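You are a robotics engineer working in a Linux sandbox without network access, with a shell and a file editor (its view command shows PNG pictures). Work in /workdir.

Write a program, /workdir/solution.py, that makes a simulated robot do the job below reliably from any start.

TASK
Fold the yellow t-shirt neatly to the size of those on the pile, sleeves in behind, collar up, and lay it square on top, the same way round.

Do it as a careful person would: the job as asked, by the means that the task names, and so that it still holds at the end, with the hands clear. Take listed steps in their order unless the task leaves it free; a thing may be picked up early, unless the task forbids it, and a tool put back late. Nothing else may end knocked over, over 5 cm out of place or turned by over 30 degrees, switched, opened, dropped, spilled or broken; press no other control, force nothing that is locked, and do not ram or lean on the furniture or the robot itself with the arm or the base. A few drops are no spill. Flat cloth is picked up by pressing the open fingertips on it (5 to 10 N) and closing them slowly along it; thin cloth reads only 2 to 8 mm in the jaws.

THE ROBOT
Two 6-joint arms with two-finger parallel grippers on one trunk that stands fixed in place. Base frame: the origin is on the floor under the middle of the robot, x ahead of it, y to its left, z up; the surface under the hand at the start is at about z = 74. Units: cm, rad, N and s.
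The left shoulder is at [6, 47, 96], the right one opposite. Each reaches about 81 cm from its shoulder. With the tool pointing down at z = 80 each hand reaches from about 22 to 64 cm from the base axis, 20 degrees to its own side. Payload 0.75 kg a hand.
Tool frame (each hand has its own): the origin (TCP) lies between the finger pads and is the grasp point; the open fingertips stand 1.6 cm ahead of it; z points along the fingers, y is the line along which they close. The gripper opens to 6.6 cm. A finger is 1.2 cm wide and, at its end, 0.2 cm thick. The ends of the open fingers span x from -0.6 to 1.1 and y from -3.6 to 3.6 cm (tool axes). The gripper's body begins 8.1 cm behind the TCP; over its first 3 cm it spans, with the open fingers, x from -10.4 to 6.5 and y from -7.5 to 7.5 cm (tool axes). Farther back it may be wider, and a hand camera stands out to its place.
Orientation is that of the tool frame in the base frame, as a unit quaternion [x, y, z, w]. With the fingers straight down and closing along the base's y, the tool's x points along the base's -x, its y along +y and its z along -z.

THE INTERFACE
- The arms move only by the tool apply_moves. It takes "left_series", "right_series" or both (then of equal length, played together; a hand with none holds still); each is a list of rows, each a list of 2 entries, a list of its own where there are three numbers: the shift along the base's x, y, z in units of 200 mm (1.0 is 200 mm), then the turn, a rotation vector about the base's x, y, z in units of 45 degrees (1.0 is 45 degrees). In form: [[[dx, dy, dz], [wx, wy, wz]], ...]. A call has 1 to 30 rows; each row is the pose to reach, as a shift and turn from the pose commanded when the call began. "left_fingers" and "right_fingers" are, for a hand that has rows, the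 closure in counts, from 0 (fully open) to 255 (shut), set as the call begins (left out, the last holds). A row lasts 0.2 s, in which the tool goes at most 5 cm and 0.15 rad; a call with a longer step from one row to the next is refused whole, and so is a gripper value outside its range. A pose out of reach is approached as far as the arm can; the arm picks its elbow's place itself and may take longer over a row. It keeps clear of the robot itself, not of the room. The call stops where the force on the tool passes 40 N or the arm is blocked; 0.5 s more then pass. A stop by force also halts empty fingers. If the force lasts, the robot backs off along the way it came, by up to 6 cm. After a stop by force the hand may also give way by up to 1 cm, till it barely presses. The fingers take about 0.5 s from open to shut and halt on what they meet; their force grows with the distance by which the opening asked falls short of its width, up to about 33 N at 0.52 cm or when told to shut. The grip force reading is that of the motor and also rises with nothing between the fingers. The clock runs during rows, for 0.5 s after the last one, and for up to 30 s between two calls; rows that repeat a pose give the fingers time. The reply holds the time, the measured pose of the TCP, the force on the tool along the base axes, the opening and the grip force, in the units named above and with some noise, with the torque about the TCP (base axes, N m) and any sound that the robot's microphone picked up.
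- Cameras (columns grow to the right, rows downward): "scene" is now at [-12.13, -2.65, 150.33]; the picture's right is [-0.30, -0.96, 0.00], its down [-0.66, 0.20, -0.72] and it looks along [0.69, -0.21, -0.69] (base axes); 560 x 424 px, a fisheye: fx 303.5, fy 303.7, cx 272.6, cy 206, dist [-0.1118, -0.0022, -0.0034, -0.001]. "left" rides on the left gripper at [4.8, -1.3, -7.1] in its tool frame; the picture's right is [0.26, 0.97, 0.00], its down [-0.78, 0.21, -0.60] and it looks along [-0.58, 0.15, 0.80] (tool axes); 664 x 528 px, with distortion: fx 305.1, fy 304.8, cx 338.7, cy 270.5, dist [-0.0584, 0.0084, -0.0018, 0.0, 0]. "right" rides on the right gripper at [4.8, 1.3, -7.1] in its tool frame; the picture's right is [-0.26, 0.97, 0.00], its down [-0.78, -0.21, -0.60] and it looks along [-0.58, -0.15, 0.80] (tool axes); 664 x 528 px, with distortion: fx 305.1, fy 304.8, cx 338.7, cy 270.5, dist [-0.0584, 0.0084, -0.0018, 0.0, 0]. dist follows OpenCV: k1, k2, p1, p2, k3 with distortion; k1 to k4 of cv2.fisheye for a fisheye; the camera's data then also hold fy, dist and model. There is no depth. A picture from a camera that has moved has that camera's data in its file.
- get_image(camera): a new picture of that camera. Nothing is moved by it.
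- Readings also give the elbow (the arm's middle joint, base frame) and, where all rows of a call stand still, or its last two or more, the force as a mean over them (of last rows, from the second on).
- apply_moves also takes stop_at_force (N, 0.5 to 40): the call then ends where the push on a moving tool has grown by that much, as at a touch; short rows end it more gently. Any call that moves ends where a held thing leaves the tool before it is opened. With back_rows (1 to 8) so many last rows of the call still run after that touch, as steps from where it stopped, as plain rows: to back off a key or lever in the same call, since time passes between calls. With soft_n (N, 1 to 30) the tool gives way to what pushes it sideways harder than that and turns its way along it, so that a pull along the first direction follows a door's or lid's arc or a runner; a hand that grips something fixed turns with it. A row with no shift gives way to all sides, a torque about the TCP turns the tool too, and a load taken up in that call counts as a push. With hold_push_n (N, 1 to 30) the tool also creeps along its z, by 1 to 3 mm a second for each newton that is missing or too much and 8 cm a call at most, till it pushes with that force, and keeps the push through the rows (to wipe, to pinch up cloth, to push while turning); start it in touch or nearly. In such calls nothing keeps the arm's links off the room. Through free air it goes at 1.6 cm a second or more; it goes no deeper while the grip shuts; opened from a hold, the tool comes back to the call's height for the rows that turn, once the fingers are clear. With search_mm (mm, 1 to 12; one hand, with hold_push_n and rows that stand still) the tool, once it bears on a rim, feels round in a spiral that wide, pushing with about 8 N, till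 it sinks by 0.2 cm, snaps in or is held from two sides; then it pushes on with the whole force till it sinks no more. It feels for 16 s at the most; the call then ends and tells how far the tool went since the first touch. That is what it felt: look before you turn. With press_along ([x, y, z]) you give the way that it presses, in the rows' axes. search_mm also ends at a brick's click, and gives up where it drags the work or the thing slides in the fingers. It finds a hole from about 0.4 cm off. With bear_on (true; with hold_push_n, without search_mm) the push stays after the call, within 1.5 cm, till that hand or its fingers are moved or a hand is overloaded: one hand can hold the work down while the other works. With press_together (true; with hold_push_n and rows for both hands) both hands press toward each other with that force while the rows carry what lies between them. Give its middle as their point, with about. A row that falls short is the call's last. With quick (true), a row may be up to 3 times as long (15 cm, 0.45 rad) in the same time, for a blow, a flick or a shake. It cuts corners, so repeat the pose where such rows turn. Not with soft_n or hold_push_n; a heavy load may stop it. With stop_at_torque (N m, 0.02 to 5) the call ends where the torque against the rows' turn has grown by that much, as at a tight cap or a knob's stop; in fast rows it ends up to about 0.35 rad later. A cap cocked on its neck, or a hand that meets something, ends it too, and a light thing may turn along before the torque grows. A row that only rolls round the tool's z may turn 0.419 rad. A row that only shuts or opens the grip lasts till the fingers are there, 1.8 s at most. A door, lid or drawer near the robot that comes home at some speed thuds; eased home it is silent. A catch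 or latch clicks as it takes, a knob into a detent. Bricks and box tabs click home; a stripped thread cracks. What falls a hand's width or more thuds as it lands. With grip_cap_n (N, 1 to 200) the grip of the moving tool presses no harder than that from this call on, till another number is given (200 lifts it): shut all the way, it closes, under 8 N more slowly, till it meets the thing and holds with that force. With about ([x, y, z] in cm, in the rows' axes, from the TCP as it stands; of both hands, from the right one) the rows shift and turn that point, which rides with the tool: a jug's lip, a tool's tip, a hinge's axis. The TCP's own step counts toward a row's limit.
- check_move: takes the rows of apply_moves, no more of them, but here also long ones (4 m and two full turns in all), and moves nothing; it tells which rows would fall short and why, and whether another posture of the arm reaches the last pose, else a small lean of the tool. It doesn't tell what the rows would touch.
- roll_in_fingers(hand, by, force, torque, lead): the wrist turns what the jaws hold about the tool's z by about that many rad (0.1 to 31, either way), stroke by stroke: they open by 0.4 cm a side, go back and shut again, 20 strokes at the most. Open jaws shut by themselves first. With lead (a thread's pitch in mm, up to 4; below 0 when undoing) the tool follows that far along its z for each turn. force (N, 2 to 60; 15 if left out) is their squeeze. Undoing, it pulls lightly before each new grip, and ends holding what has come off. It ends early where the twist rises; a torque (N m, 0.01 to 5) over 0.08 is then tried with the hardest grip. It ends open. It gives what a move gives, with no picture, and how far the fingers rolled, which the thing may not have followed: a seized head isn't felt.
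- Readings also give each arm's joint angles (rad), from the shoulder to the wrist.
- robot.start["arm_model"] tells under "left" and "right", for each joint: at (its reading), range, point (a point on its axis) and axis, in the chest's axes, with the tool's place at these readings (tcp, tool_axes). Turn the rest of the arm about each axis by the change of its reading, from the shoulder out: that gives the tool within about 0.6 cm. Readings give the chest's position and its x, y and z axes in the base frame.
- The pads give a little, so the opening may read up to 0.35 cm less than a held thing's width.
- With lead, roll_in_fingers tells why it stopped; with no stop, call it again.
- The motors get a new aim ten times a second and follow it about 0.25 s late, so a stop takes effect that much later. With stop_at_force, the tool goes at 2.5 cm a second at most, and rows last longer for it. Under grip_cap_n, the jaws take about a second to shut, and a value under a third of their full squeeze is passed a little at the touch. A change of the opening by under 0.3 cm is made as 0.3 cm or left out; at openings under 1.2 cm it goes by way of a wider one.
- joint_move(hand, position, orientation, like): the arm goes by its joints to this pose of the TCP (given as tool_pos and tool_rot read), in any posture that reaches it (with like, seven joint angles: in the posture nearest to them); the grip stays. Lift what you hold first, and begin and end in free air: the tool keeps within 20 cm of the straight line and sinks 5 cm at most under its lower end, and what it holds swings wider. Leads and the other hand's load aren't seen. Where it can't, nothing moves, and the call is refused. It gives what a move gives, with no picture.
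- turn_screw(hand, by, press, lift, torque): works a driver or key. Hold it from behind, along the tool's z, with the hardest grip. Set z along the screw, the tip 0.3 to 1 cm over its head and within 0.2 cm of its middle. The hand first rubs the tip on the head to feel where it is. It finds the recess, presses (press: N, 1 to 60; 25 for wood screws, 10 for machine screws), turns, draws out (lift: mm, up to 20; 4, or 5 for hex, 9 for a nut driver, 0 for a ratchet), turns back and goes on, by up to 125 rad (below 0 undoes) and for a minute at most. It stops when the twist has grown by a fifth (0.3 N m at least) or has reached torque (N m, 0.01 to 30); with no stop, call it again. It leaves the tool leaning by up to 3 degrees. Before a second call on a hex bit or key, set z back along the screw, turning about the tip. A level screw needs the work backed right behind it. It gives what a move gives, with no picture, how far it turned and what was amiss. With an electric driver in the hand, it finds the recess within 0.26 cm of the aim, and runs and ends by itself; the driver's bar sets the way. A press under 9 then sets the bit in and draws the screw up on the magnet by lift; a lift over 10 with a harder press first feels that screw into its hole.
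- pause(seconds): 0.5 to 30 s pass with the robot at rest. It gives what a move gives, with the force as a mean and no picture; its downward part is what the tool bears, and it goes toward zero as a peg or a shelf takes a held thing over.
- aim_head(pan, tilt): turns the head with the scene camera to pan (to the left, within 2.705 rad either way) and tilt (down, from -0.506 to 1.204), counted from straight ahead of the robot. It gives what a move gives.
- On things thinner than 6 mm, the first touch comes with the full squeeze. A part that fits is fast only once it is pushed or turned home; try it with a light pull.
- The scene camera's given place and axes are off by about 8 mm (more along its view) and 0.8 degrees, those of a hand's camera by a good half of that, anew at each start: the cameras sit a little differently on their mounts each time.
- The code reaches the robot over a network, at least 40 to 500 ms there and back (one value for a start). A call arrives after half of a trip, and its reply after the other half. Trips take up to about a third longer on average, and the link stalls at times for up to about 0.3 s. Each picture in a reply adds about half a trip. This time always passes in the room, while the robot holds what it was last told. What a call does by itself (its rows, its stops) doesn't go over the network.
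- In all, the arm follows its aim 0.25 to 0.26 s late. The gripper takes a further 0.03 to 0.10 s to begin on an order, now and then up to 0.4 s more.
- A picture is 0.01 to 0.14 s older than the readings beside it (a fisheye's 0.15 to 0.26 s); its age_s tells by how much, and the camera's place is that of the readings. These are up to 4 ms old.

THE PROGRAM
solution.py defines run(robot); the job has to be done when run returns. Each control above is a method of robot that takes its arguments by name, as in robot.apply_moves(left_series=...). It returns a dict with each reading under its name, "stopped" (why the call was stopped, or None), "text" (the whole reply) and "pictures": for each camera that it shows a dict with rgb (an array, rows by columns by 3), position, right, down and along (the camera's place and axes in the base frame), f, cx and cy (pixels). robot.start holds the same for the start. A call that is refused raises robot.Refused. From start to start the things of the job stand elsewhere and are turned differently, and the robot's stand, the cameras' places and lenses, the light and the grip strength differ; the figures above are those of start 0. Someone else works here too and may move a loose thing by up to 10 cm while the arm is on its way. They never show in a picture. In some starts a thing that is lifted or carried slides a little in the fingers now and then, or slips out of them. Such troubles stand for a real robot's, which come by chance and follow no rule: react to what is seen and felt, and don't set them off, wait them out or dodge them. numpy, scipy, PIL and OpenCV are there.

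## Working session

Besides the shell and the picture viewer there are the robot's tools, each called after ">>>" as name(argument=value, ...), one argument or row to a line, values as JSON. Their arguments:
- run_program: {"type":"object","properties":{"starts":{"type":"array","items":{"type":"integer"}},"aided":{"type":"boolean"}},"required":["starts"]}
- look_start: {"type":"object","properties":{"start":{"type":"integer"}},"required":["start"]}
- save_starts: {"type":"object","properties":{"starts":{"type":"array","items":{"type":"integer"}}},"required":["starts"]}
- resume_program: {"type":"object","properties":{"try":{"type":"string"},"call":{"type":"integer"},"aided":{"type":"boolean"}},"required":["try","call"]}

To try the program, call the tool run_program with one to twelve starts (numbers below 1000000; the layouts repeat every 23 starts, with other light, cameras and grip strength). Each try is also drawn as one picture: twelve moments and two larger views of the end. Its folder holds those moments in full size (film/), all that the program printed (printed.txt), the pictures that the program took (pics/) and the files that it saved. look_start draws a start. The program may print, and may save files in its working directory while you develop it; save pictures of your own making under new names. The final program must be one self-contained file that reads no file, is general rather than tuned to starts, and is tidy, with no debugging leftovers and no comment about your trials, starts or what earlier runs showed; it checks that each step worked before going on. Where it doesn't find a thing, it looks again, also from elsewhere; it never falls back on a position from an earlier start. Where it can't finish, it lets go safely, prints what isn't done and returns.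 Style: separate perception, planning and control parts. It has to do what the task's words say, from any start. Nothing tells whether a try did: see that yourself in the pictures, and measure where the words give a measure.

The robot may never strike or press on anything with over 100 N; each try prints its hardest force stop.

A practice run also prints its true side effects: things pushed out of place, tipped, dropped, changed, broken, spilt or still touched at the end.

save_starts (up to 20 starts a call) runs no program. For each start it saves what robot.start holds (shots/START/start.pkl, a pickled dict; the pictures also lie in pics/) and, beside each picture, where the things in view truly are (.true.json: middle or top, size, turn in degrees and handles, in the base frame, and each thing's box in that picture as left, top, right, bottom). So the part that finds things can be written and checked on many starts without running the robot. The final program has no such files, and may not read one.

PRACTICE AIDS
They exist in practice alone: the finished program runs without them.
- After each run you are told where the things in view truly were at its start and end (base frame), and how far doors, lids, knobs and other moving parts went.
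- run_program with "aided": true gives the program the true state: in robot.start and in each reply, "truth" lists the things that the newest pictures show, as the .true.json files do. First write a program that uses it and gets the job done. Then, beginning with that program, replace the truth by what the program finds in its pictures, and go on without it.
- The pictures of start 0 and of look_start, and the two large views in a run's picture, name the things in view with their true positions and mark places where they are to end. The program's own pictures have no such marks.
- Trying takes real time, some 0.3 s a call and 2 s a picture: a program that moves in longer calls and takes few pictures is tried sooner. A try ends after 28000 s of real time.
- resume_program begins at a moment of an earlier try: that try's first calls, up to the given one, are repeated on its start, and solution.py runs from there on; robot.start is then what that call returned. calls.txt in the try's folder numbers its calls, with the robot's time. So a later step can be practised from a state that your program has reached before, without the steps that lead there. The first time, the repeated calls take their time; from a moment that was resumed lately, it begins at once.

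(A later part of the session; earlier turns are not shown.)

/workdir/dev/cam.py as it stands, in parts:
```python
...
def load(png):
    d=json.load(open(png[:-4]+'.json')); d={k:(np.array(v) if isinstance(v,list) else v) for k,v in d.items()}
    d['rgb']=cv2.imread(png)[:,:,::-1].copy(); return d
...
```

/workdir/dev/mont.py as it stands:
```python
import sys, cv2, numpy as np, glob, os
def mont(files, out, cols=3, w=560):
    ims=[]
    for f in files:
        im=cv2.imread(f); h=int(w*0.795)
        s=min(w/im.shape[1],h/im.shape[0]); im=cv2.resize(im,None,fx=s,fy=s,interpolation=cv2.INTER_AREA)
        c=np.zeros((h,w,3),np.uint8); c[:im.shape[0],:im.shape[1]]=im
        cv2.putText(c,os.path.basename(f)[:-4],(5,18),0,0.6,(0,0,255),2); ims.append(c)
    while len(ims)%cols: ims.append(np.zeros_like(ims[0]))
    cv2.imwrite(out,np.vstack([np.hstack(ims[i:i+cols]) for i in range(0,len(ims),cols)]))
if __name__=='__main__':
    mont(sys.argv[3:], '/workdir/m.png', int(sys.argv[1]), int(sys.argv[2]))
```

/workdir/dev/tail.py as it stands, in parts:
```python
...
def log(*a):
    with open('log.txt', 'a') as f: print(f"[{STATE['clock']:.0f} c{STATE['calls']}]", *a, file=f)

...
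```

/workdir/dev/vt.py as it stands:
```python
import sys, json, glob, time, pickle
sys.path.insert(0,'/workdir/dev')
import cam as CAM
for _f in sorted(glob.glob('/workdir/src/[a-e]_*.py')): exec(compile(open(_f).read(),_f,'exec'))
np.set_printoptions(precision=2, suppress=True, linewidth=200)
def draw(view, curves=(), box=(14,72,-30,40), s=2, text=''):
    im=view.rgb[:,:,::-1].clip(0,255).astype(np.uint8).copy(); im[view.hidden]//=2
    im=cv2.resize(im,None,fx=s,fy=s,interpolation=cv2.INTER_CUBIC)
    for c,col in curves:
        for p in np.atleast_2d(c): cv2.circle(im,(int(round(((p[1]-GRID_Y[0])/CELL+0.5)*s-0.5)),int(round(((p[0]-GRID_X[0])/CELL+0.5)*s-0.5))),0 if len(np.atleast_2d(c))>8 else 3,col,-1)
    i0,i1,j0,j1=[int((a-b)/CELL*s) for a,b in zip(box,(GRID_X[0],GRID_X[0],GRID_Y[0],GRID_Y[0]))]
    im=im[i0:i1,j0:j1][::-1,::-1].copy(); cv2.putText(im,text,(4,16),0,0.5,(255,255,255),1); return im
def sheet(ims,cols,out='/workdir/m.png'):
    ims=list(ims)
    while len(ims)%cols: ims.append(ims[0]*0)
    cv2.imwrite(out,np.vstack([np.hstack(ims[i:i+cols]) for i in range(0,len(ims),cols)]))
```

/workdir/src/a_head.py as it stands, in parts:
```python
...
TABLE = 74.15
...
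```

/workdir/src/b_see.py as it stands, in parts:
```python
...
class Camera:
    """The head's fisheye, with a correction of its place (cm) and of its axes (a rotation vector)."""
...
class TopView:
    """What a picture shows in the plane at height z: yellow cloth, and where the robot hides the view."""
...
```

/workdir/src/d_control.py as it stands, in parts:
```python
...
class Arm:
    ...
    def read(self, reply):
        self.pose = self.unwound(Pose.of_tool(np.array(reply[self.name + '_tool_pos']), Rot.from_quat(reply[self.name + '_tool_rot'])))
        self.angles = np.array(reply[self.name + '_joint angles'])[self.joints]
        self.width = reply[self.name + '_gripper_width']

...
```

```bash
cd /workdir/runs; for s in 0 11 13 7; do echo == $s; cut -c1-260 019_start$s/log.txt | grep -v '^  '; done; grep -h -E 'calibration|using' 019_*/log.txt; grep -h STOP 019_*/log.txt | cut -c1-330
```

```text
== 0
[0 c0] variant 0 {'HALF_FOLD_GRIP': 3.8, 'CREASE_AT_COLLAR': 9, 'CREASE_AT_HEM': 8.3}
[16 c9] calibration error [ 0.2  0.8  0.1  0.2 -1.1  1.  -2.5  1.8] raw [-1.4 -1.  -1.4 -1.2 -1.5 -1.1 -1.6 -1.2]
[16 c9] using the true one
[18 c11] shirt (69.3,-11.0,0) neck err [-0.  0.] top 74.8 open 1.0
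[18 c11] pile (45.0,-44.6,-0) true [ 0.3 -0.3  0.2] true [ 0.9 -0.9 -2.8]
[23 c13] new cloth 0.0
[28 c15] pinch True l [34.3  1.8 74.2] e[0. 0. 0.] y-90 l0 w0.29 | r [ 34.3 -24.1  74.1] e[0. 0. 0.] y90 l0 w0.42
[39 c17] laid l [62.9  8.3 75.5] e[-0.4 -0.  -0.4] y-135 l27 w0.27 | r [ 44.2 -10.6  75.4] e[-0.4 -0.3 -0.6] y45 l1 w0.38
[47 c21] shirt (30.6,21.8,135) neck err [-0.1 -0.1] top 76.0 open 0.92
[52 c23] new cloth 0.0
[57 c25] pinch True l [27.6 12.  74.2] e[0. 0. 0.] y-45 l8 w0.34 | r [47.7 -7.  74.2] e[0. 0. 0.] y140 l6 w0.66
[74 c28] STOP right hand out of reach, approached as far as the arm can: row 6 (row 6: the arm would meet the robot's body; short by 0.7 cm and 0.035 rad) l [53.5 23.8 74.7] e[0. 0. 0.] y-170 l3 w0.34 | r [26.5 17.7 75.3] e[0. 0. 0.] y10 l25 w0.5
[74 c28]  180, heading), plan).heading - 90
<run_path>.Trouble: the shirt was not carried all the way (right hand out of reach, approached as far as the arm can: row 6 (row 6: the arm would meet the robot's body; short by 0.7 cm and 0.035 rad))

== 11
[0 c0] variant 7 {'HALF_FOLD_GRIP': 4.6, 'CREASE_AT_COLLAR': 9, 'CREASE_AT_HEM': 9}
[13 c9] calibration error [ 0.5 -0.2  0.4  0.1  0.8  0.   1.1  0.1] raw [-0.2 -0.1  0.1  0.2  0.3 -0.2  0.8 -0.5]
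[14 c11] shirt (59.0,13.4,-2) neck err [-0.3 -0.1] top 74.8 open 1.0
[14 c11] pile (31.9,-25.9,13) true [-0.7  0.1 -0.6] true [-0.  -0.3 -3.6]
[18 c12] STOP left hand out of reach, approached as far as the arm can: row 16 (row 16: the arm would meet the robot's body; short by 0.3 cm and 0.0 rad) l [24.4 27.7 75. ] e[0. 0. 0.] y-92 l0 w5.02 | r [23.6  0.5 74.8] e[0. 0. 0.] y89 l2 w4.99
[22 c14] shirt (59.0,13.4,-2) neck err [-0.3 -0.1] top 74.8 open 1.0
[22 c14] pile (31.9,-25.9,13) true [-0.7  0.1 -0.8] true [-0.1 -0.3 -3.8]
[26 c16] new cloth 0.0
[32 c21] STOP right hand out of reach, approached as far as the arm can: row 2 (row 2: the arm would meet the robot's body; short by 0.0 cm and 0.0 rad) l [24.4 27.7 74.4] e[0. 0. 0.] y-92 l0 w0.37 | r [24.5  1.5 74.6] e[0. 0. 0.] y89 l0 w5.7
[34 c22] STOP right hand out of reach, approached as far as the arm can: row 2 (row 2: the arm would meet the robot's body; short by 0.0 cm and 0.0 rad) l [24.4 27.7 74.4] e[0. 0. 0.] y-92 l0 w0.37 | r [24.5  1.6 74.6] e[0. 0. 0.] y89 l1 w0.0
[39 c26] STOP right hand out of reach, approached as far as the arm can: row 3 (row 3: the arm would meet the robot's body; short by 0.0 cm and 0.0 rad) l [24.4 27.7 74.4] e[0. 0. 0.] y-92 l0 w0.37 | r [24.1  1.5 74.6] e[0. 0. 0.] y89 l0 w6.2
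[45 c27] STOP right hand out of reach, approached as far as the arm can: row 2 (row 2: the arm would meet the robot's body; short by 0.0 cm and 0.0 rad) l [24.4 27.7 74.4] e[-0.   0.1  0. ] y-92 l0 w0.37 | r [24.1  1.5 74.6] e[0. 0. 0.] y89 l0 w0.0
[46 c28] pinch False l [24.4 27.7 74.4] e[-0.   0.1  0. ] y-92 l0 w0.37 | r [24.1  1.5 74.6] e[0. 0. 0.] y89 l0 w0.0
[51 c31] shirt (58.4,14.2,-0) neck err [-0.3 -0.1] top 74.9 open 1.0
[51 c31] pile (31.9,-25.9,13) true [-0.7  0.1 -0.8] true [-0.  -0.3 -3.8]
[55 c32] STOP right hand out of reach, approached as far as the arm can: row 16 (row 16: the arm would meet the robot's body; short by 0.5 cm and 0.0 rad) l [23.9 27.7 75. ] e[0. 0. 0.] y-90 l1 w4.96 | r [23.9  0.7 74.7] e[0. 0. 0.] y90 l2 w5.02
[59 c34] shirt (58.4,14.2,-0) neck err [-0.3 -0.1] top 74.9 open 1.0
[59 c34] pile (31.9,-25.9,13) true [-0.7  0.1 -0.6] true [-0.1 -0.3 -3.6]
[63 c35] STOP right hand out of reach, approached as far as the arm can: row 16 (row 16: the arm would meet the robot's body; short by 0.5 cm and 0.0 rad) l [23.9 27.6 75.4] e[0. 0. 0.] y-90 l1 w4.96 | r [23.7  0.7 74.7] e[0. 0. 0.] y90 l1 w5.02
[63 c35] Traceback (most recent call last):
<run_path>.Trouble: the cloth could not be pinched up

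== 13
[0 c0] variant 9 {'HALF_FOLD_GRIP': 5.6, 'CREASE_AT_COLLAR': 9.5, 'CREASE_AT_HEM': 8.5}
[13 c9] calibration error [-1.  -0.9 -1.7 -0.7 -0.6 -0.2 -0.2  0.3] raw [1.  0.9 1.1 0.9 0.9 1.  0.7 1.2]
[13 c9] using the true one
[14 c11] shirt (59.3,9.0,-0) neck err [0. 0.] top 74.8 open 1.0
[14 c11] pile (39.1,-27.3,-10) true [ 0.3 -0.1 -0. ] true [ 0.7 -0.9 -3. ]
[18 c12] STOP right hand out of reach, approached as far as the arm can: row 15 (row 15: the arm would meet the robot's body; short by 0.4 cm and 0.0 rad) l [24.2 22.4 75. ] e[0. 0. 0.] y-90 l0 w4.99 | r [23.9 -4.6 75. ] e[0. 0. 0.] y90 l2 w4.96
[22 c14] shirt (59.3,9.0,-0) neck err [0. 0.] top 74.8 open 1.0
[22 c14] pile (39.1,-27.3,-10) true [ 0.3 -0.1 -0.1] true [ 0.7 -0.8 -3.1]
[25 c15] STOP right hand out of reach, approached as far as the arm can: row 15 (row 15: the arm would meet the robot's body; short by 0.6 cm and 0.0 rad) l [24.  22.4 75.2] e[0. 0. 0.] y-90 l1 w4.99 | r [24.1 -4.9 74.8] e[0. 0. 0.] y90 l1 w4.96
[29 c17] shirt (59.3,9.0,0) neck err [0. 0.] top 74.7 open 1.0
[29 c17] pile (39.1,-27.3,-10) true [ 0.3 -0.1 -0.1] true [ 0.7 -0.8 -3.1]
[33 c18] STOP right hand out of reach, approached as far as the arm can: row 15 (row 15: the arm would meet the robot's body; short by 0.6 cm and 0.0 rad) l [24.1 22.3 75.3] e[0. 0. 0.] y-90 l1 w4.99 | r [23.9 -4.4 74.9] e[0. 0. 0.] y90 l1 w4.96
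[36 c20] shirt (59.3,9.0,-0) neck err [0. 0.] top 74.7 open 1.0
[36 c20] pile (39.1,-27.3,-10) true [ 0.3 -0.1 -0. ] true [ 0.7 -0.8 -3. ]
[40 c21] STOP right hand out of reach, approached as far as the arm can: row 15 (row 15: the arm would meet the robot's body; short by 0.6 cm and 0.0 rad) l [24.2 22.3 75.1] e[0. 0. 0.] y-90 l1 w4.99 | r [24.  -4.7 74.8] e[0. 0. 0.] y90 l1 w4.96
[40 c21] Traceback (most recent call last):
<run_path>.Trouble: the cloth could not be pinched up

== 7
[0 c0] variant 4 {'HALF_FOLD_GRIP': 4.6, 'CREASE_AT_COLLAR': 9, 'CREASE_AT_HEM': 8.3}
[13 c9] calibration error [-0.1 -0.2 -0.4 -0.1 -0.1  0.2 -0.2  0.6] raw [-0.  -0.4  0.2 -0.2  0.4 -0.7  0.9 -1.2]
[15 c11] shirt (58.9,-1.0,0) neck err [ 0.4 -0. ] top 74.8 open 1.0
[15 c11] pile (28.6,-30.6,1) true [ 0.3 -0.4 -0.5] true [ 0.9 -1.1 -3.5]
[19 c12] STOP left hand out of reach, approached as far as the arm can: row 13 (row 13: the arm would meet the robot's body; short by 0.4 cm and 0.0 rad) l [23.9 12.5 74.9] e[0. 0. 0.] y-90 l1 w4.99 | r [ 23.6 -14.5  75.1] e[0. 0. 0.] y90 l2 w4.97
[22 c14] shirt (58.9,-1.0,0) neck err [ 0.4 -0. ] top 74.8 open 1.0
[22 c14] pile (28.6,-30.6,1) true [ 0.3 -0.4 -0.6] true [ 0.9 -1.1 -3.6]
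[26 c15] STOP left hand out of reach, approached as far as the arm can: row 13 (row 13: the arm would meet the robot's body; short by 0.3 cm and 0.0 rad) l [23.7 12.4 74.9] e[0. 0. 0.] y-90 l1 w4.99 | r [ 23.9 -14.7  74.9] e[0. 0. 0.] y90 l1 w4.97
[29 c17] shirt (58.9,-1.0,0) neck err [ 0.4 -0. ] top 74.8 open 1.0
[29 c17] pile (28.6,-30.6,0) true [ 0.3 -0.4 -0.5] true [ 0.9 -1.1 -3.5]
[32 c18] STOP right hand out of reach, approached as far as the arm can: row 13 (row 13: the arm would meet the robot's body; short by 0.3 cm and 0.0 rad) l [23.7 12.5 74.9] e[0. 0. 0.] y-90 l1 w4.99 | r [ 23.9 -14.5  75. ] e[0. 0. 0.] y90 l1 w4.97
[36 c20] shirt (58.9,-1.0,0) neck err [ 0.4 -0. ] top 74.7 open 1.0
[36 c20] pile (28.6,-30.6,1) true [ 0.3 -0.4 -0.6] true [ 0.9 -1.1 -3.6]
[39 c22] new cloth 0.4375
[43 c24] pinch True l [23.7 12.3 74.2] e[0. 0. 0.] y-91 l1 w0.39 | r [ 23.9 -14.5  74.2] e[0. 0. 0.] y91 l1 w0.39
[54 c26] laid l [63.3  8.  75.9] e[-0.  -0.3 -0.1] y-134 l28 w0.39 | r [ 44.6 -10.2  76.2] e[-0.1  0.2  0.2] y44 l1 w0.39
[61 c30] shirt (32.4,22.8,132) neck err [-0.1 -0.2] top 77.4 open 0.92
[65 c32] new cloth 0.0
[69 c34] pinch True l [28.7 13.3 74.2] e[0. 0. 0.] y-48 l8 w0.39 | r [47.8 -6.9 74.4] e[0. 0. 0.] y127 l10 w0.68
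[84 c37] STOP right hand out of reach, approached as far as the arm can: row 6 (row 6: the arm would meet the robot's body; short by 1.0 cm and 0.052 rad) l [53.4 23.9 74.5] e[0. 0. 0.] y-170 l3 w0.39 | r [26.4 17.5 74.8] e[0. 0. 0.] y11 l24 w0.65
[84 c37]  180, heading), plan).heading - 90
<run_path>.Trouble: the shirt was not carried all the way (right hand out of reach, approached as far as the arm can: row 6 (row 6: the arm would meet the robot's body; short by 1.0 cm and 0.052 rad))

[16 c9] calibration error [ 0.2  0.8  0.1  0.2 -1.1  1.  -2.5  1.8] raw [-1.4 -1.  -1.4 -1.2 -1.5 -1.1 -1.6 -1.2]
[16 c9] using the true one
[15 c9] calibration error [0.7 0.4 0.4 0.3 0.5 0.6 0.1 0.9] raw [-1.8 -0.1 -2.2 -0.2 -2.   0.1 -2.2  0.4]
[13 c9] calibration error [ 0.5 -0.2  0.4  0.1  0.8  0.   1.1  0.1] raw [-0.2 -0.1  0.1  0.2  0.3 -0.2  0.8 -0.5]
[13 c9] calibration error [-0.4  0.2 -0.5  0.  -0.8  0.4 -1.3  0.8] raw [-1.8 -1.  -1.7 -1.2 -1.9 -1.2 -1.9 -1.5]
[13 c9] calibration error [-1.  -0.9 -1.7 -0.7 -0.6 -0.2 -0.2  0.3] raw [1.  0.9 1.1 0.9 0.9 1.  0.7 1.2]
[13 c9] using the true one
[13 c9] calibration error [-0.3 -0.3 -0.5 -0.1 -0.   0.1  0.2  0.3] raw [ 0.5 -1.1  0.6 -1.3  0.3 -1.   0.2 -1.1]
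[12 c9] calibration error [-0.3  0.4 -0.6  0.3 -0.7  0.7 -1.   1.2] raw [-1.7  0.8 -2.   0.8 -1.8  1.2 -2.1  1.6]
[12 c9] calibration error [-0.7 -0.5 -1.2 -0.5 -0.8  0.  -0.8  0.5] raw [-0.3 -0.5 -0.4 -0.4 -0.1 -0.4  0.2 -0.4]
[12 c9] using the true one
[15 c9] calibration error [ 0.5  0.2  0.6 -0.1  0.   0.3 -0.5  0.6] raw [ 1.5  0.3  1.9  0.2  1.3  0.2  1.  -0. ]
[13 c9] calibration error [-0.1 -0.2 -0.4 -0.1 -0.1  0.2 -0.2  0.6] raw [-0.  -0.4  0.2 -0.2  0.4 -0.7  0.9 -1.2]
[13 c9] calibration error [-0.1  0.   0.1 -0.  -0.2  0.1 -0.2  0.2] raw [-0.5  0.7 -0.2  0.6 -0.7  0.6 -0.9  0.6]
[15 c9] calibration error [ 0.2  0.1 -0.1 -0.2 -0.5  0.5 -1.4  1.3] raw [ 0.5 -1.8  0.1 -2.   0.3 -1.4  0.2 -1.2]
[74 c28] STOP right hand out of reach, approached as far as the arm can: row 6 (row 6: the arm would meet the robot's body; short by 0.7 cm and 0.035 rad) l [53.5 23.8 74.7] e[0. 0. 0.] y-170 l3 w0.34 | r [26.5 17.7 75.3] e[0. 0. 0.] y10 l25 w0.5
[21 c12] STOP left hand out of reach, approached as far as the arm can: row 14 (row 14: the arm would meet the robot's body; short by 0.5 cm and 0.0 rad) l [24.6  8.4 74.9] e[0. 0. 0.] y-90 l1 w5.01 | r [ 24.4 -18.6  75. ] e[0. 0. 0.] y90 l1 w4.98
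[36 c21] STOP left hand out of reach, approached as far as the arm can: row 2 (row 2: the arm would meet the robot's body; short by 0.0 cm and 0.0 rad) l [24.9  7.6 74.5] e[0. 0. 0.] y-90 l0 w5.71 | r [ 24.2 -18.7  74.2] e[ 0.  0. -0.] y90 l0 w0.39
[42 c22] STOP left hand out of reach, approached as far as the arm can: row 1 (row 1: the arm would meet the robot's body; short by 0.0 cm and 0.0 rad) l [25.   7.3 74.4] e[0. 0. 0.] y-90 l1 w0.31 | r [ 24.2 -18.7  74.2] e[ 0. -0.  0.] y90 l0 w0.39
[89 c37] STOP right hand out of reach, approached as far as the arm can: row 1 (row 1: the arm would meet the robot's body; short by 0.6 cm and 0.052 rad) l [53.9 24.  75. ] e[0. 0. 0.] y-170 l1 w2.83 | r [26.5 18.4 75.3] e[0. 0. 0.] y10 l26 w2.8
[90 c38] STOP right hand out of reach, approached as far as the arm can: row 2 (row 2: the arm would meet the robot's body; short by 2.4 cm and 0.035 rad) l [53.8 26.4 75.9] e[0. 0. 0.] y-170 l0 w2.83 | r [26.4 19.5 75. ] e[0. 0. 0.] y10 l31 w2.77
[18 c12] STOP left hand out of reach, approached as far as the arm can: row 16 (row 16: the arm would meet the robot's body; short by 0.3 cm and 0.0 rad) l [24.4 27.7 75. ] e[0. 0. 0.] y-92 l0 w5.02 | r [23.6  0.5 74.8] e[0. 0. 0.] y89 l2 w4.99
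[32 c21] STOP right hand out of reach, approached as far as the arm can: row 2 (row 2: the arm would meet the robot's body; short by 0.0 cm and 0.0 rad) l [24.4 27.7 74.4] e[0. 0. 0.] y-92 l0 w0.37 | r [24.5  1.5 74.6] e[0. 0. 0.] y89 l0 w5.7
[34 c22] STOP right hand out of reach, approached as far as the arm can: row 2 (row 2: the arm would meet the robot's body; short by 0.0 cm and 0.0 rad) l [24.4 27.7 74.4] e[0. 0. 0.] y-92 l0 w0.37 | r [24.5  1.6 74.6] e[0. 0. 0.] y89 l1 w0.0
[39 c26] STOP right hand out of reach, approached as far as the arm can: row 3 (row 3: the arm would meet the robot's body; short by 0.0 cm and 0.0 rad) l [24.4 27.7 74.4] e[0. 0. 0.] y-92 l0 w0.37 | r [24.1  1.5 74.6] e[0. 0. 0.] y89 l0 w6.2
[45 c27] STOP right hand out of reach, approached as far as the arm can: row 2 (row 2: the arm would meet the robot's body; short by 0.0 cm and 0.0 rad) l [24.4 27.7 74.4] e[-0.   0.1  0. ] y-92 l0 w0.37 | r [24.1  1.5 74.6] e[0. 0. 0.] y89 l0 w0.0
[55 c32] STOP right hand out of reach, approached as far as the arm can: row 16 (row 16: the arm would meet the robot's body; short by 0.5 cm and 0.0 rad) l [23.9 27.7 75. ] e[0. 0. 0.] y-90 l1 w4.96 | r [23.9  0.7 74.7] e[0. 0. 0.] y90 l2 w5.02
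[63 c35] STOP right hand out of reach, approached as far as the arm can: row 16 (row 16: the arm would meet the robot's body; short by 0.5 cm and 0.0 rad) l [23.9 27.6 75.4] e[0. 0. 0.] y-90 l1 w4.96 | r [23.7  0.7 74.7] e[0. 0. 0.] y90 l1 w5.02
[64 c28] STOP right hand out of reach, approached as far as the arm can: row 6 (row 6: the arm would meet the robot's body; short by 0.5 cm and 0.017 rad) l [53.3 23.6 74.9] e[0. 0. 0.] y-170 l2 w0.35 | r [26.5 17.9 75.4] e[0. 0. 0.] y10 l25 w0.6
[18 c12] STOP right hand out of reach, approached as far as the arm can: row 15 (row 15: the arm would meet the robot's body; short by 0.4 cm and 0.0 rad) l [24.2 22.4 75. ] e[0. 0. 0.] y-90 l0 w4.99 | r [23.9 -4.6 75. ] e[0. 0. 0.] y90 l2 w4.96
[25 c15] STOP right hand out of reach, approached as far as the arm can: row 15 (row 15: the arm would meet the robot's body; short by 0.6 cm and 0.0 rad) l [24.  22.4 75.2] e[0. 0. 0.] y-90 l1 w4.99 | r [24.1 -4.9 74.8] e[0. 0. 0.] y90 l1 w4.96
[33 c18] STOP right hand out of reach, approached as far as the arm can: row 15 (row 15: the arm would meet the robot's body; short by 0.6 cm and 0.0 rad) l [24.1 22.3 75.3] e[0. 0. 0.] y-90 l1 w4.99 | r [23.9 -4.4 74.9] e[0. 0. 0.] y90 l1 w4.96
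[40 c21] STOP right hand out of reach, approached as far as the arm can: row 15 (row 15: the arm would meet the robot's body; short by 0.6 cm and 0.0 rad) l [24.2 22.3 75.1] e[0. 0. 0.] y-90 l1 w4.99 | r [24.  -4.7 74.8] e[0. 0. 0.] y90 l1 w4.96
[62 c28] STOP right hand out of reach, approached as far as the arm can: row 6 (row 6: the arm would meet the robot's body; short by 0.4 cm and 0.017 rad) l [53.5 23.7 74.9] e[0. 0. 0.] y-170 l3 w0.39 | r [26.6 18.1 75.4] e[0. 0. 0.] y10 l26 w0.42
[61 c28] STOP right hand out of reach, approached as far as the arm can: row 6 (row 6: the arm would meet the robot's body; short by 0.9 cm and 0.035 rad) l [53.5 23.8 74.7] e[0. 0. 0.] y-170 l3 w0.37 | r [26.6 17.6 75.2] e[0. 0. 0.] y10 l25 w0.45
[60 c28] STOP right hand out of reach, approached as far as the arm can: row 6 (row 6: the arm would meet the robot's body; short by 0.9 cm and 0.052 rad) l [53.5 23.7 74.8] e[0. 0. 0.] y-170 l3 w0.39 | r [26.5 17.3 74.9] e[0. 0. 0.] y10 l23 w0.23
[70 c28] STOP right hand out of reach, approached as far as the arm can: row 6 (row 6: the arm would meet the robot's body; short by 0.4 cm and 0.017 rad) l [53.6 23.8 74.8] e[0. 0. 0.] y-170 l3 w0.34 | r [26.4 17.9 75.3] e[0. 0. 0.] y10 l25 w0.44
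[19 c12] STOP left hand out of reach, approached as far as the arm can: row 13 (row 13: the arm would meet the robot's body; short by 0.4 cm and 0.0 rad) l [23.9 12.5 74.9] e[0. 0. 0.] y-90 l1 w4.99 | r [ 23.6 -14.5  75.1] e[0. 0. 0.] y90 l2 w4.97
[26 c15] STOP left hand out of reach, approached as far as the arm can: row 13 (row 13: the arm would meet the robot's body; short by 0.3 cm and 0.0 rad) l [23.7 12.4 74.9] e[0. 0. 0.] y-90 l1 w4.99 | r [ 23.9 -14.7  74.9] e[0. 0. 0.] y90 l1 w4.97
[32 c18] STOP right hand out of reach, approached as far as the arm can: row 13 (row 13: the arm would meet the robot's body; short by 0.3 cm and 0.0 rad) l [23.7 12.5 74.9] e[0. 0. 0.] y-90 l1 w4.99 | r [ 23.9 -14.5  75. ] e[0. 0. 0.] y90 l1 w4.97
[84 c37] STOP right hand out of reach, approached as far as the arm can: row 6 (row 6: the arm would meet the robot's body; short by 1.0 cm and 0.052 rad) l [53.4 23.9 74.5] e[0. 0. 0.] y-170 l3 w0.39 | r [26.4 17.5 74.8] e[0. 0. 0.] y11 l24 w0.65
[62 c28] STOP right hand out of reach, approached as far as the arm can: row 6 (row 6: the arm would meet the robot's body; short by 0.9 cm and 0.035 rad) l [53.6 23.7 74.9] e[0. 0. 0.] y-170 l2 w0.39 | r [26.5 17.8 75.7] e[0. 0. 0.] y10 l25 w0.66
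[68 c29] STOP right hand out of reach, approached as far as the arm can: row 1 (row 1: the arm would meet the robot's body; short by 0.6 cm and 0.035 rad) l [54.  23.8 75.2] e[0. 0. 0.] y-170 l1 w2.8 | r [26.6 18.5 75.4] e[0. 0. 0.] y10 l27 w2.8
[69 c30] STOP right hand out of reach, approached as far as the arm can: row 2 (row 2: the arm would meet the robot's body; short by 2.6 cm and 0.035 rad) l [53.9 26.3 75.9] e[0. 0. 0.] y-170 l1 w2.8 | r [26.6 19.8 75.6] e[0. 0. 0.] y10 l32 w2.8
```

```bash
cd /workdir/runs && for s in 1 9; do echo == $s; cut -c1-200 019_start$s/log.txt | grep -v '^  ' | tail -n +12; done
```

```text
== 1
[56 c25] laid l [63.2  8.4 75.1] e[-0.1  0.1 -0.8] y-135 l28 w0.28 | r [ 44.5 -10.3  75.6] e[-0.2 -0.  -0.4] y44 l1 w0.39
[63 c29] shirt (33.3,22.7,131) neck err [0.1 0.5] top 76.5 open 0.9
[68 c31] new cloth 0.0
[72 c33] pinch True l [29.2 13.  74.4] e[0. 0. 0.] y-49 l8 w0.34 | r [48.4 -7.4 74.3] e[0. 0. 0.] y121 l10 w0.67
[88 c36] laid l [53.4 23.7 74.7] e[-0.7 -0.1 -0.6] y-170 l3 w0.31 | r [26.6 18.4 75.7] e[ 0.3 -0.4  0.4] y10 l26 w0.5
[89 c37] STOP right hand out of reach, approached as far as the arm can: row 1 (row 1: the arm would meet the robot's body; short by 0.6 cm and 0.052 rad) l [53.9 24.  75. ] e[0. 0. 0.] y-170 l1 w2.83
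[90 c38] STOP right hand out of reach, approached as far as the arm can: row 2 (row 2: the arm would meet the robot's body; short by 2.4 cm and 0.035 rad) l [53.8 26.4 75.9] e[0. 0. 0.] y-170 l0 w2.83
[98 c41] shirt (59.7,18.3,8) neck err [-0.7 -0.6] top 78.4 open 0.65
[102 c43] new cloth 0.0
[106 c45] pinch True l [56.4  8.1 74.5] e[0. 0. 0.] y8 l26 w0.45 | r [28.4  5.7 74.2] e[0. 0. 0.] y8 l8 w0.31
[111 c46] laid l [56.   9.  74.8] e[-0.2  0.4 -0.2] y8 l25 w0.45 | r [28.1  5.4 74.8] e[-0.2 -0.5 -0.2] y8 l7 w0.28
[118 c50] pile (33.9,-38.0,-2) true [-0.3 -0.9 -0.1] true [ 0.3 -1.5 -3.1]
[118 c50] push (90, np.float64(20.3), 0, 0, np.float64(-0.0)) {0: 10.7, 90: 9.3, 180: 9.8, -90: 9.3}
[126 c53] pile (34.9,-24.0,-1) true [-0.5 -0.6 -0.2] true [ 0.2 -1.1 -3.2]
[126 c53] push (90, np.float64(6.3), 0, 0, np.float64(-0.0)) {0: 10.7, 90: 9.7, 180: 9.8, -90: 9.3}
[129 c55] pile (35.2,-17.9,1) true [-0.5 -0.4 -0.7] true [ 0.1 -0.9 -2.7]
[138 c59] shirt (60.8,15.3,5) neck err [-0.6 -0.2] top 78.0 open 0.48
[138 c59] edges [8.6 8.8]
[138 c59] pile (35.2,-17.8,1) true [-0.5 -0.5 -0.5] true [ 0.1 -1.  -2.5]
[144 c61] new cloth 0.0
[148 c63] pinch True l [41.7 17.3 75.1] e[0. 0. 0.] y-85 l35 w0.34 | r [42.3 10.3 74.3] e[0. 0. 0.] y-85 l40 w0.48
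[158 c65] laid l [ 27.8 -13.5  79.5] e[ 0.4  0.4 -0.2] y-89 l34 w0.31 | r [ 27.3 -22.   80. ] e[-0.2 -0.2  0.3] y-89 l34 w0.48
[166 c69] pile (34.8,-18.4,3) true [-1.   0.3  0.5] true [-0.3 -0.1 -2.5]
[166 c69] push (-90, np.float64(20.0), -4, -4, np.float64(0.9)) {0: 10.7, 90: 9.6, 180: 9.8, -90: 9.3}
[174 c72] pile (33.0,-33.6,-3) true [-0.6  0.3 -2.8] true [ 0.1  0.7 -4.8]
[174 c72] push (-90, np.float64(5.3), 5, 2, np.float64(-1.4)) {0: 10.7, 90: 9.6, 180: 9.8, -90: 10.3}
[177 c74] pile (32.4,-38.7,-9) true [-1.2  0.1 -1.9] true [-0.6  0.5 -3.9]
[177 c74] push (90, np.float64(8.5), -1, 4, np.float64(-0.8)) {0: 10.7, 90: 9.6, 180: 9.8, -90: 10.2}
[189 c79] pile (32.8,-34.9,-6) true [-1.2 -0.2 -1.7] true [-0.4 -0.3 -2.7]
[189 c79] push (-90, np.float64(4.0), 10, 5, np.float64(-3.7)) {0: 10.7, 90: 9.1, 180: 9.8, -90: 10.2}
[202 c84] pile (32.5,-38.5,-9) true [-1.5 -0.2  1.5] true [-0.7  0.1  0.5]
[202 c84] push (90, np.float64(6.8), -1, 4, np.float64(-1.0)) {0: 10.7, 90: 9.1, 180: 9.8, -90: 9.4}
[214 c89] pile (33.1,-31.6,-7) true [-1.  -0.4  1. ] true [-0.2 -0.4  0. ]
[214 c89] push (-90, np.float64(7.3), 5, 6, np.float64(-2.1)) {0: 10.7, 90: 9.2, 180: 9.8, -90: 9.4}
[227 c94] pile (31.0,-39.9,3) true [ -0.5   0.7 -14.1] true [  0.2   0.7 -15.1]
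[227 c94] push (-90, np.float64(9.2), 5, -2, np.float64(-0.4)) {0: 10.7, 90: 9.2, 180: 9.8, -90: 10.4}
[230 c96] pile (30.8,-44.5,-15) true [0.4 0.1 6.7] true [1.1 0.5 5.7]
[230 c96] push (90, np.float64(6.7), -14, 13, np.float64(-1.4)) {0: 10.7, 90: 9.2, 180: 9.8, -90: 9.7}
[242 c100] pile (33.6,-38.8,-7) true [-0.8 -0.2  6. ] true [-0.1 -0.1  5. ]
[242 c100] push (-90, np.float64(7.2), 0, 3, np.float64(-0.7)) {0: 10.7, 90: 8.7, 180: 9.8, -90: 9.7}
[255 c105] pile (31.0,-45.6,-1) true [-0.4 -0.3 -7.5] true [ 0.2 -0.2 -8.5]
[255 c105] push (90, np.float64(7.6), -15, 0, np.float64(2.4)) {0: 10.7, 90: 8.7, 180: 9.8, -90: 9.8}
[268 c110] pile (32.8,-37.6,-2) true [-1.2 -0.9  0.5] true [-0.4 -1.1 -0.5]
[268 c110] push (-90, np.float64(1.4), 13, 0, np.float64(-2.6)) {0: 10.7, 90: 9.7, 180: 9.8, -90: 9.8}
[280 c115] pile (32.3,-38.5,-17) true [-0.5 -0.7 15. ] true [ 0.3 -0.7 14. ]
[280 c115] push (90, np.float64(11.0), 0, 8, np.float64(-1.3)) {0: 10.7, 90: 9.7, 180: 9.8, -90: 8.8}
[292 c119] pile (34.0,-31.3,-12) true [-0.3 -1.4 -0.1] true [ 0.2 -1.6 -1.1]
[297 c122] pile (34.0,-31.3,-12) true [-0.3 -1.4 -0. ] true [ 0.2 -1.6 -1. ]
[297 c122] END neck [10.   1.3] centre [0.5 2.5] corners [ 8.2  8.5  1.4 -9.2  4.7  4.9  8.9  9.9] {'centre': [34.4, -30.3, 78.8], 'corners': [[28.3, -21.5, 78.0], [23.5, -37.1, 80.3], [40.6, -41.0, 7
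== 9
[68 c29] STOP right hand out of reach, approached as far as the arm can: row 1 (row 1: the arm would meet the robot's body; short by 0.6 cm and 0.035 rad) l [54.  23.8 75.2] e[0. 0. 0.] y-170 l1 w2.8 
[69 c30] STOP right hand out of reach, approached as far as the arm can: row 2 (row 2: the arm would meet the robot's body; short by 2.6 cm and 0.035 rad) l [53.9 26.3 75.9] e[0. 0. 0.] y-170 l1 w2.8 
[76 c33] shirt (59.8,17.9,11) neck err [-0.3  0.2] top 77.8 open 0.65
[81 c35] new cloth 0.0
[85 c37] pinch True l [57.   8.3 74.4] e[0. 0. 0.] y11 l30 w0.36 | r [29.1  4.2 74.4] e[0. 0. 0.] y11 l8 w0.56
[90 c38] laid l [56.4  9.2 74.7] e[-0.4  0.3 -0.2] y12 l29 w0.36 | r [29.   4.  74.9] e[-0.1 -0.4 -0. ] y12 l7 w0.52
[97 c42] pile (38.0,-29.9,-31) true [1.6 0.  1.4] true [ 1.6 -0.8 -0.6]
[97 c42] push (90, np.float64(13.8), 19, 28, np.float64(-7.0)) {0: 10.7, 90: 9.3, 180: 9.8, -90: 9.3}
[104 c45] pile (40.1,-20.7,-14) true [ 1.  -0.1  1.3] true [ 1.5 -0.8 -1.7]
[104 c45] push (180, np.float64(7.2), -15, 11, np.float64(-0.5)) {0: 10.7, 90: 9.3, 180: 9.8, -90: 9.3}
[113 c49] pile (32.6,-17.7,-3) true [ 0.4 -0.6  0.9] true [ 1.2 -1.1 -3.1]
[124 c53] shirt (61.5,14.4,8) neck err [-0.5  0.7] top 77.4 open 0.49
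[124 c53] edges [8.5 8.6]
[124 c53] pile (32.5,-17.7,-3) true [ 0.5 -0.6  1.2] true [ 1.3 -1.1 -2.8]
[129 c55] new cloth 1.875
[134 c57] pinch True l [42.1 15.9 75.1] e[0. 0. 0.] y-82 l35 w0.4 | r [43.4  7.6 74.2] e[0. 0. 0.] y-82 l36 w0.48
[144 c59] laid l [ 25.8 -12.3  79.3] e[ 0.8  0.3 -0.4] y-93 l34 w0.4 | r [ 24.5 -22.2  80.3] e[-0.  -0.2  0.7] y-93 l34 w0.48
[150 c63] pile (32.4,-17.5,-5) true [ 0.2 -0.9  3.9] true [ 1.  -1.3  0.9]
[150 c63] push (-90, np.float64(20.2), 18, -18, np.float64(-1.3)) {0: 10.7, 90: 9.3, 180: 10.8, -90: 9.3}
[159 c66] pile (31.4,-30.3,-27) true [ 1.  -0.2  4.9] true [ 1.4 -0.1  2.9]
[159 c66] push (90, np.float64(13.3), -5, 23, np.float64(-2.2)) {0: 10.7, 90: 9.3, 180: 10.8, -90: 9.4}
[172 c71] pile (35.3,-21.1,-6) true [ 0.7 -1.2 -1.9] true [ 1.2 -1.2 -3.9]
[172 c71] push (-90, np.float64(14.7), 14, -19, np.float64(-0.0)) {0: 10.7, 90: 10.3, 180: 10.8, -90: 9.4}
[186 c76] pile (34.1,-30.6,-29) true [ 1.4 -0.1  5.1] true [ 1.5 -0.2  3.1]
[186 c76] push (90, np.float64(8.9), -3, 4, np.float64(-0.4)) {0: 10.7, 90: 10.3, 180: 10.8, -90: 9.4}
[198 c81] pile (36.9,-26.9,-21) true [ 1.  -1.  -3.6] true [ 1.  -1.3 -4.6]
[198 c81] push (-90, np.float64(7.1), 11, -7, np.float64(0.0)) {0: 10.7, 90: 10.3, 180: 10.8, -90: 9.4}
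[211 c86] pile (34.2,-32.6,-38) true [ 2.  -0.2  4.3] true [ 1.6 -0.4  4.3]
[211 c86] push (90, np.float64(5.4), 6, 6, np.float64(-2.8)) {0: 10.7, 90: 10.3, 180: 10.8, -90: 9.0}
[223 c91] pile (38.2,-28.8,-29) true [ 0.8 -1.1 -3. ] true [ 0.6 -1.2 -4. ]
[223 c91] push (-90, np.float64(1.1), 0, -2, np.float64(3.2)) {0: 10.7, 90: 10.7, 180: 10.8, -90: 9.0}
[234 c96] pile (36.8,-29.2,-40) true [ 1.9 -0.2  4.5] true [ 1.6 -0.4  4.5]
[234 c96] push (90, np.float64(4.1), -11, 4, np.float64(-0.2)) {0: 10.7, 90: 10.7, 180: 10.8, -90: 9.4}
[246 c101] pile (40.3,-27.1,-29) true [ 0.9 -1.2 -4.3] true [ 0.5 -1.3 -5.3]
[246 c101] push (-90, np.float64(3.7), -4, -3, np.float64(1.9)) {0: 10.7, 90: 10.5, 180: 10.8, -90: 9.4}
[259 c106] pile (37.6,-29.3,-39) true [ 2.1 -0.3  4.5] true [ 1.7 -0.5  3.5]
[259 c106] push (90, np.float64(3.7), -5, 4, np.float64(-1.1)) {0: 10.7, 90: 10.5, 180: 10.8, -90: 9.2}
[271 c111] pile (40.9,-27.3,-28) true [ 0.8 -1.2 -4.6] true [ 0.4 -1.4 -5.6]
[271 c111] push (-90, np.float64(3.8), 1, -3, np.float64(1.2)) {0: 10.7, 90: 10.7, 180: 10.8, -90: 9.2}
[283 c116] pile (38.8,-30.3,-37) true [ 1.2 -0.3  3.2] true [ 0.8 -0.6  2.2]
[283 c116] push (180, np.float64(1.3), 0, 2, np.float64(-3.0)) {0: 10.7, 90: 10.7, 180: 10.8, -90: 9.1}
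[297 c121] pile (36.7,-28.6,-37) true [ 1.9 -0.4  4.4] true [ 1.6 -0.7  3.4]
[301 c124] pile (36.7,-28.6,-37) true [ 1.9 -0.4  4.4] true [ 1.6 -0.6  3.4]
[301 c124] END neck [9.7 1. ] centre [-0.   0.6] corners [ 3.9  9.4  6.4 -5.3  5.   2.6  4.1  0.1] {'centre': [38.3, -29.6, 79.6], 'corners': [[36.3, -18.0, 79.9], [26.6, -31.9, 79.7], [40.3, -41.7, 7
```

```bash
cd /workdir/dev && cat > st.py <<'EOF'
"""st.py run stage cols box scale : top views at the look that precedes a 'shirt' log line (stage index, -1 last)"""
from vt import *
import re,os
def stage_pics(d):
    out=[]
    for l in open(d+'/log.txt'):
        m=re.match(r'\[\d+ c(\d+)\] (\w+)',l)
        if m: out.append((int(m[1]),m[2],l))
    return out
def pic_at(d,c):
    fs=sorted(glob.glob(d+'/pics/*_scene.png')); return [f for f in fs if int(os.path.basename(f)[:3])<=c][-1]
def after_lay(d,k):
    """the first look after the k-th carry (1-based)"""
    L=stage_pics(d); idx=[i for i,x in enumerate(L) if x[1]=='laid']
    if len(idx)<k: return None
    nxt=[x for x in L[idx[k-1]:] if x[1] in('shirt','pile') or 'Trace' in x[2]]
    return pic_at(d,nxt[0][0]) if nxt else None
def view_of(d,f,z=TABLE+0.4): return TopView(Camera(CAM.load(f),np.load(d+'/corr.npy')),z)
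def dirs(run): return sorted(glob.glob(f'/workdir/runs/{run}_start*'),key=lambda d:int(d.split('start')[1]))
BOX={1:(16,72,-18,46),2:(16,66,-14,30),3:(16,66,-2,30),4:(18,52,-34,0)}
if __name__=='__main__':
    ims=[]; run,cols,s=sys.argv[1],int(sys.argv[2]),float(sys.argv[3]); ks=list(map(int,sys.argv[4:]))
    for k in ks:
      for d in dirs(run):
        f=after_lay(d,k)
        if f: ims.append(draw(view_of(d,f,TABLE+(4.5 if k==4 else 0.4)),box=BOX[min(ks)],s=s,text=d.split('start')[1]))
    sheet(ims,cols)
EOF
python st.py 019 5 1.25 1 2 3; cp ../m.png ../m0.png; python mont.py 4 420 ../runs/019_start{0,2,5,7,8,12,20,21}/film/$(ls ../runs/019_start0/film | tail -1); ls ../runs/019_start0/film
```

```text
00_0s.png
01_6s.png
02_13s.png
03_16s.png
04_19s.png
05_24s.png
06_41s.png
07_47s.png
08_48s.png
09_52s.png
10_71s.png
11_74s.png[ WARN:0@0.014] global loadsave.cpp:275 findDecoder imread_('../runs/019_start2/film/11_74s.png'): can't open/read file: check file path/integrity
Traceback (most recent call last):
  File "/workdir/dev/mont.py", line 12, in <module>
    mont(sys.argv[3:], '/workdir/m.png', int(sys.argv[1]), int(sys.argv[2]))
    ~~~~^^^^^^^^^^^^^^^^^^^^^^^^^^^^^^^^^^^^^^^^^^^^^^^^^^^^^^^^^^^^^^^^^^^^
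  File "/workdir/dev/mont.py", line 6, in mont
    s=min(w/im.shape[1],h/im.shape[0]); im=cv2.resize(im,None,fx=s,fy=s,interpolation=cv2.INTER_AREA)
            ^^^^^^^^
AttributeError: 'NoneType' object has no attribute 'shape'
```

View /workdir/m0.png

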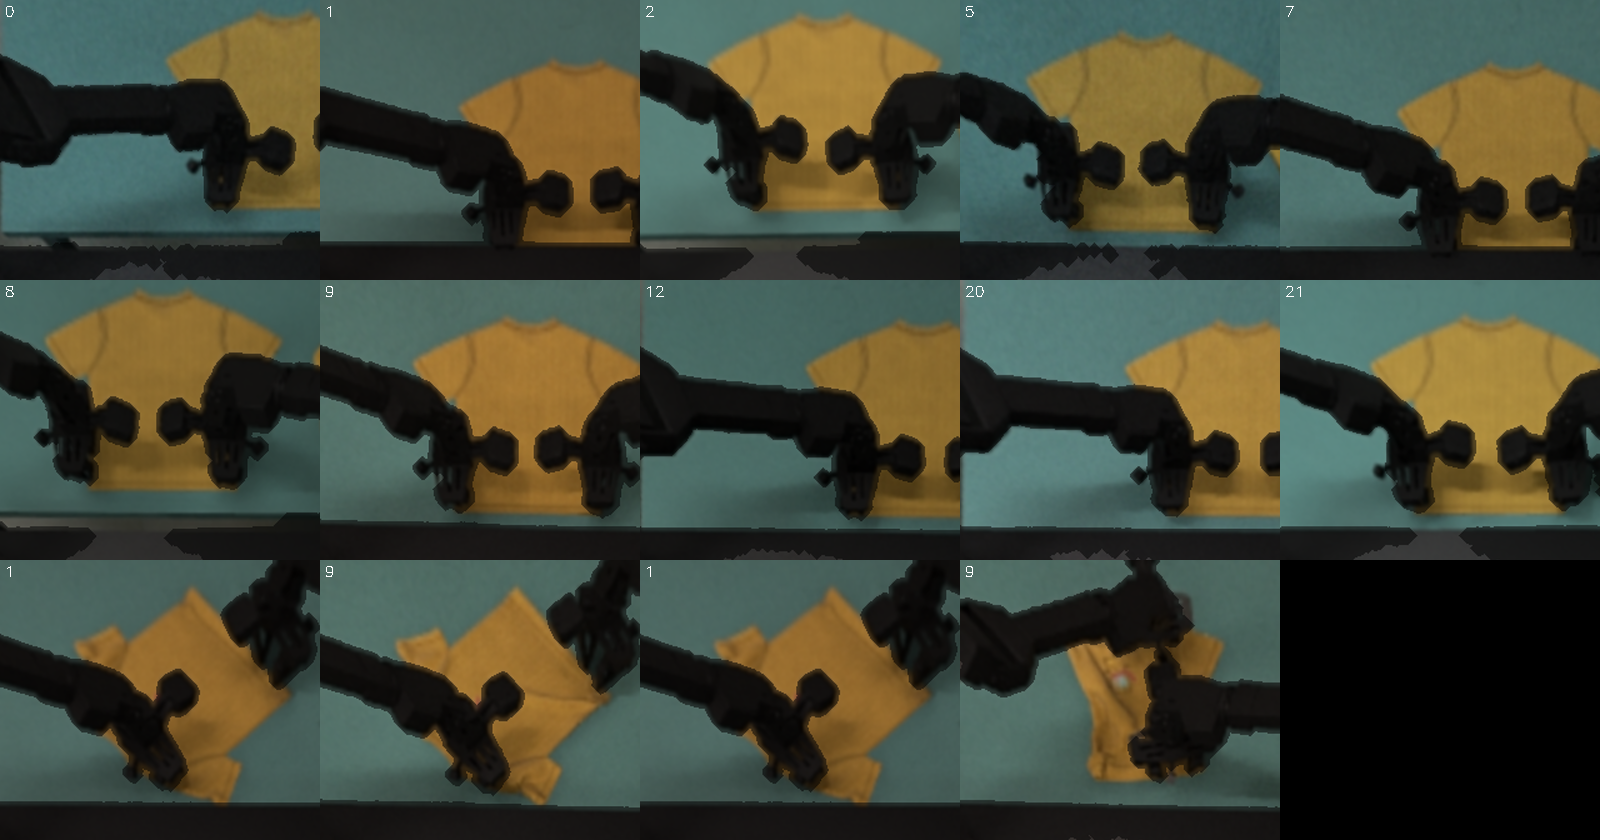

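```bash
cd /workdir/dev && head -24 ../runs/019_start9/calls.txt | cut -c1-90; ls ../runs/019_start9/pics | grep png | tr '\n' ' '
```

```text
1 1.5 s aim_head
2 6.2 s apply_moves
3 7.4 s apply_moves
4 7.7 s get_image
5 10.4 s apply_moves
6 11.5 s apply_moves
7 11.8 s get_image
8 14.7 s apply_moves
9 15.0 s get_image
10 16.6 s apply_moves
11 16.9 s get_image
12 20.7 s apply_moves
13 21.0 s get_image
14 22.7 s apply_moves
15 24.6 s apply_moves
16 31.5 s apply_moves
17 35.4 s apply_moves
18 36.9 s apply_moves
19 38.6 s apply_moves
20 42.6 s apply_moves
21 42.9 s get_image
22 46.8 s apply_moves
23 47.1 s get_image
24 48.8 s apply_moves
000_left.png 000_right.png 000_scene.png 005_scene.png 008_scene.png 010_scene.png 012_scene.png 014_scene.png 025_scene.png 027_scene.png 040_scene.png 042_scene.png 051_scene.png 055_scene.png 060_scene.png 065_scene.png 067_scene.png 077_scene.png 081_scene.png 087_scene.png 093_scene.png 099_scene.png 105_scene.png 111_scene.png 116_scene.png 121_scene.png 126_scene.png 131_scene.png 136_scene.png 141_scene.png 144_scene.png 147_right.png 
```

```bash
cd /workdir/dev && python - <<'EOF'
s=open('st.py').read()
s=s.replace('''fs=sorted(glob.glob(d+'/pics/*_scene.png')); return [f for f in fs if int(os.path.basename(f)[:3])<=c][-1]''',
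'''fs=sorted(glob.glob(d+'/pics/*.png'),key=lambda f:int(os.path.basename(f).split('_')[0]))[3:]
    return fs[sum('get_image' in l for l in open(d+'/calls.txt').readlines()[:c])-1]''')
s=s.replace('''nxt=[x for x in L[idx[k-1]:] if x[1] in('shirt','pile') or 'Trace' in x[2]]''','''nxt=[x for x in L[idx[k-1]:] if x[1] in('shirt','pile','Traceback')]''')
open('st.py','w').write(s)
EOF
python st.py 019 5 1.25 1 2 3 4; cp ../m.png ../m0.png; python mont.py 4 420 $(for s in 0 2 5 7 8 12 20 21; do ls ../runs/019_start$s/film/11*; done)
```

```text
(no output)
```

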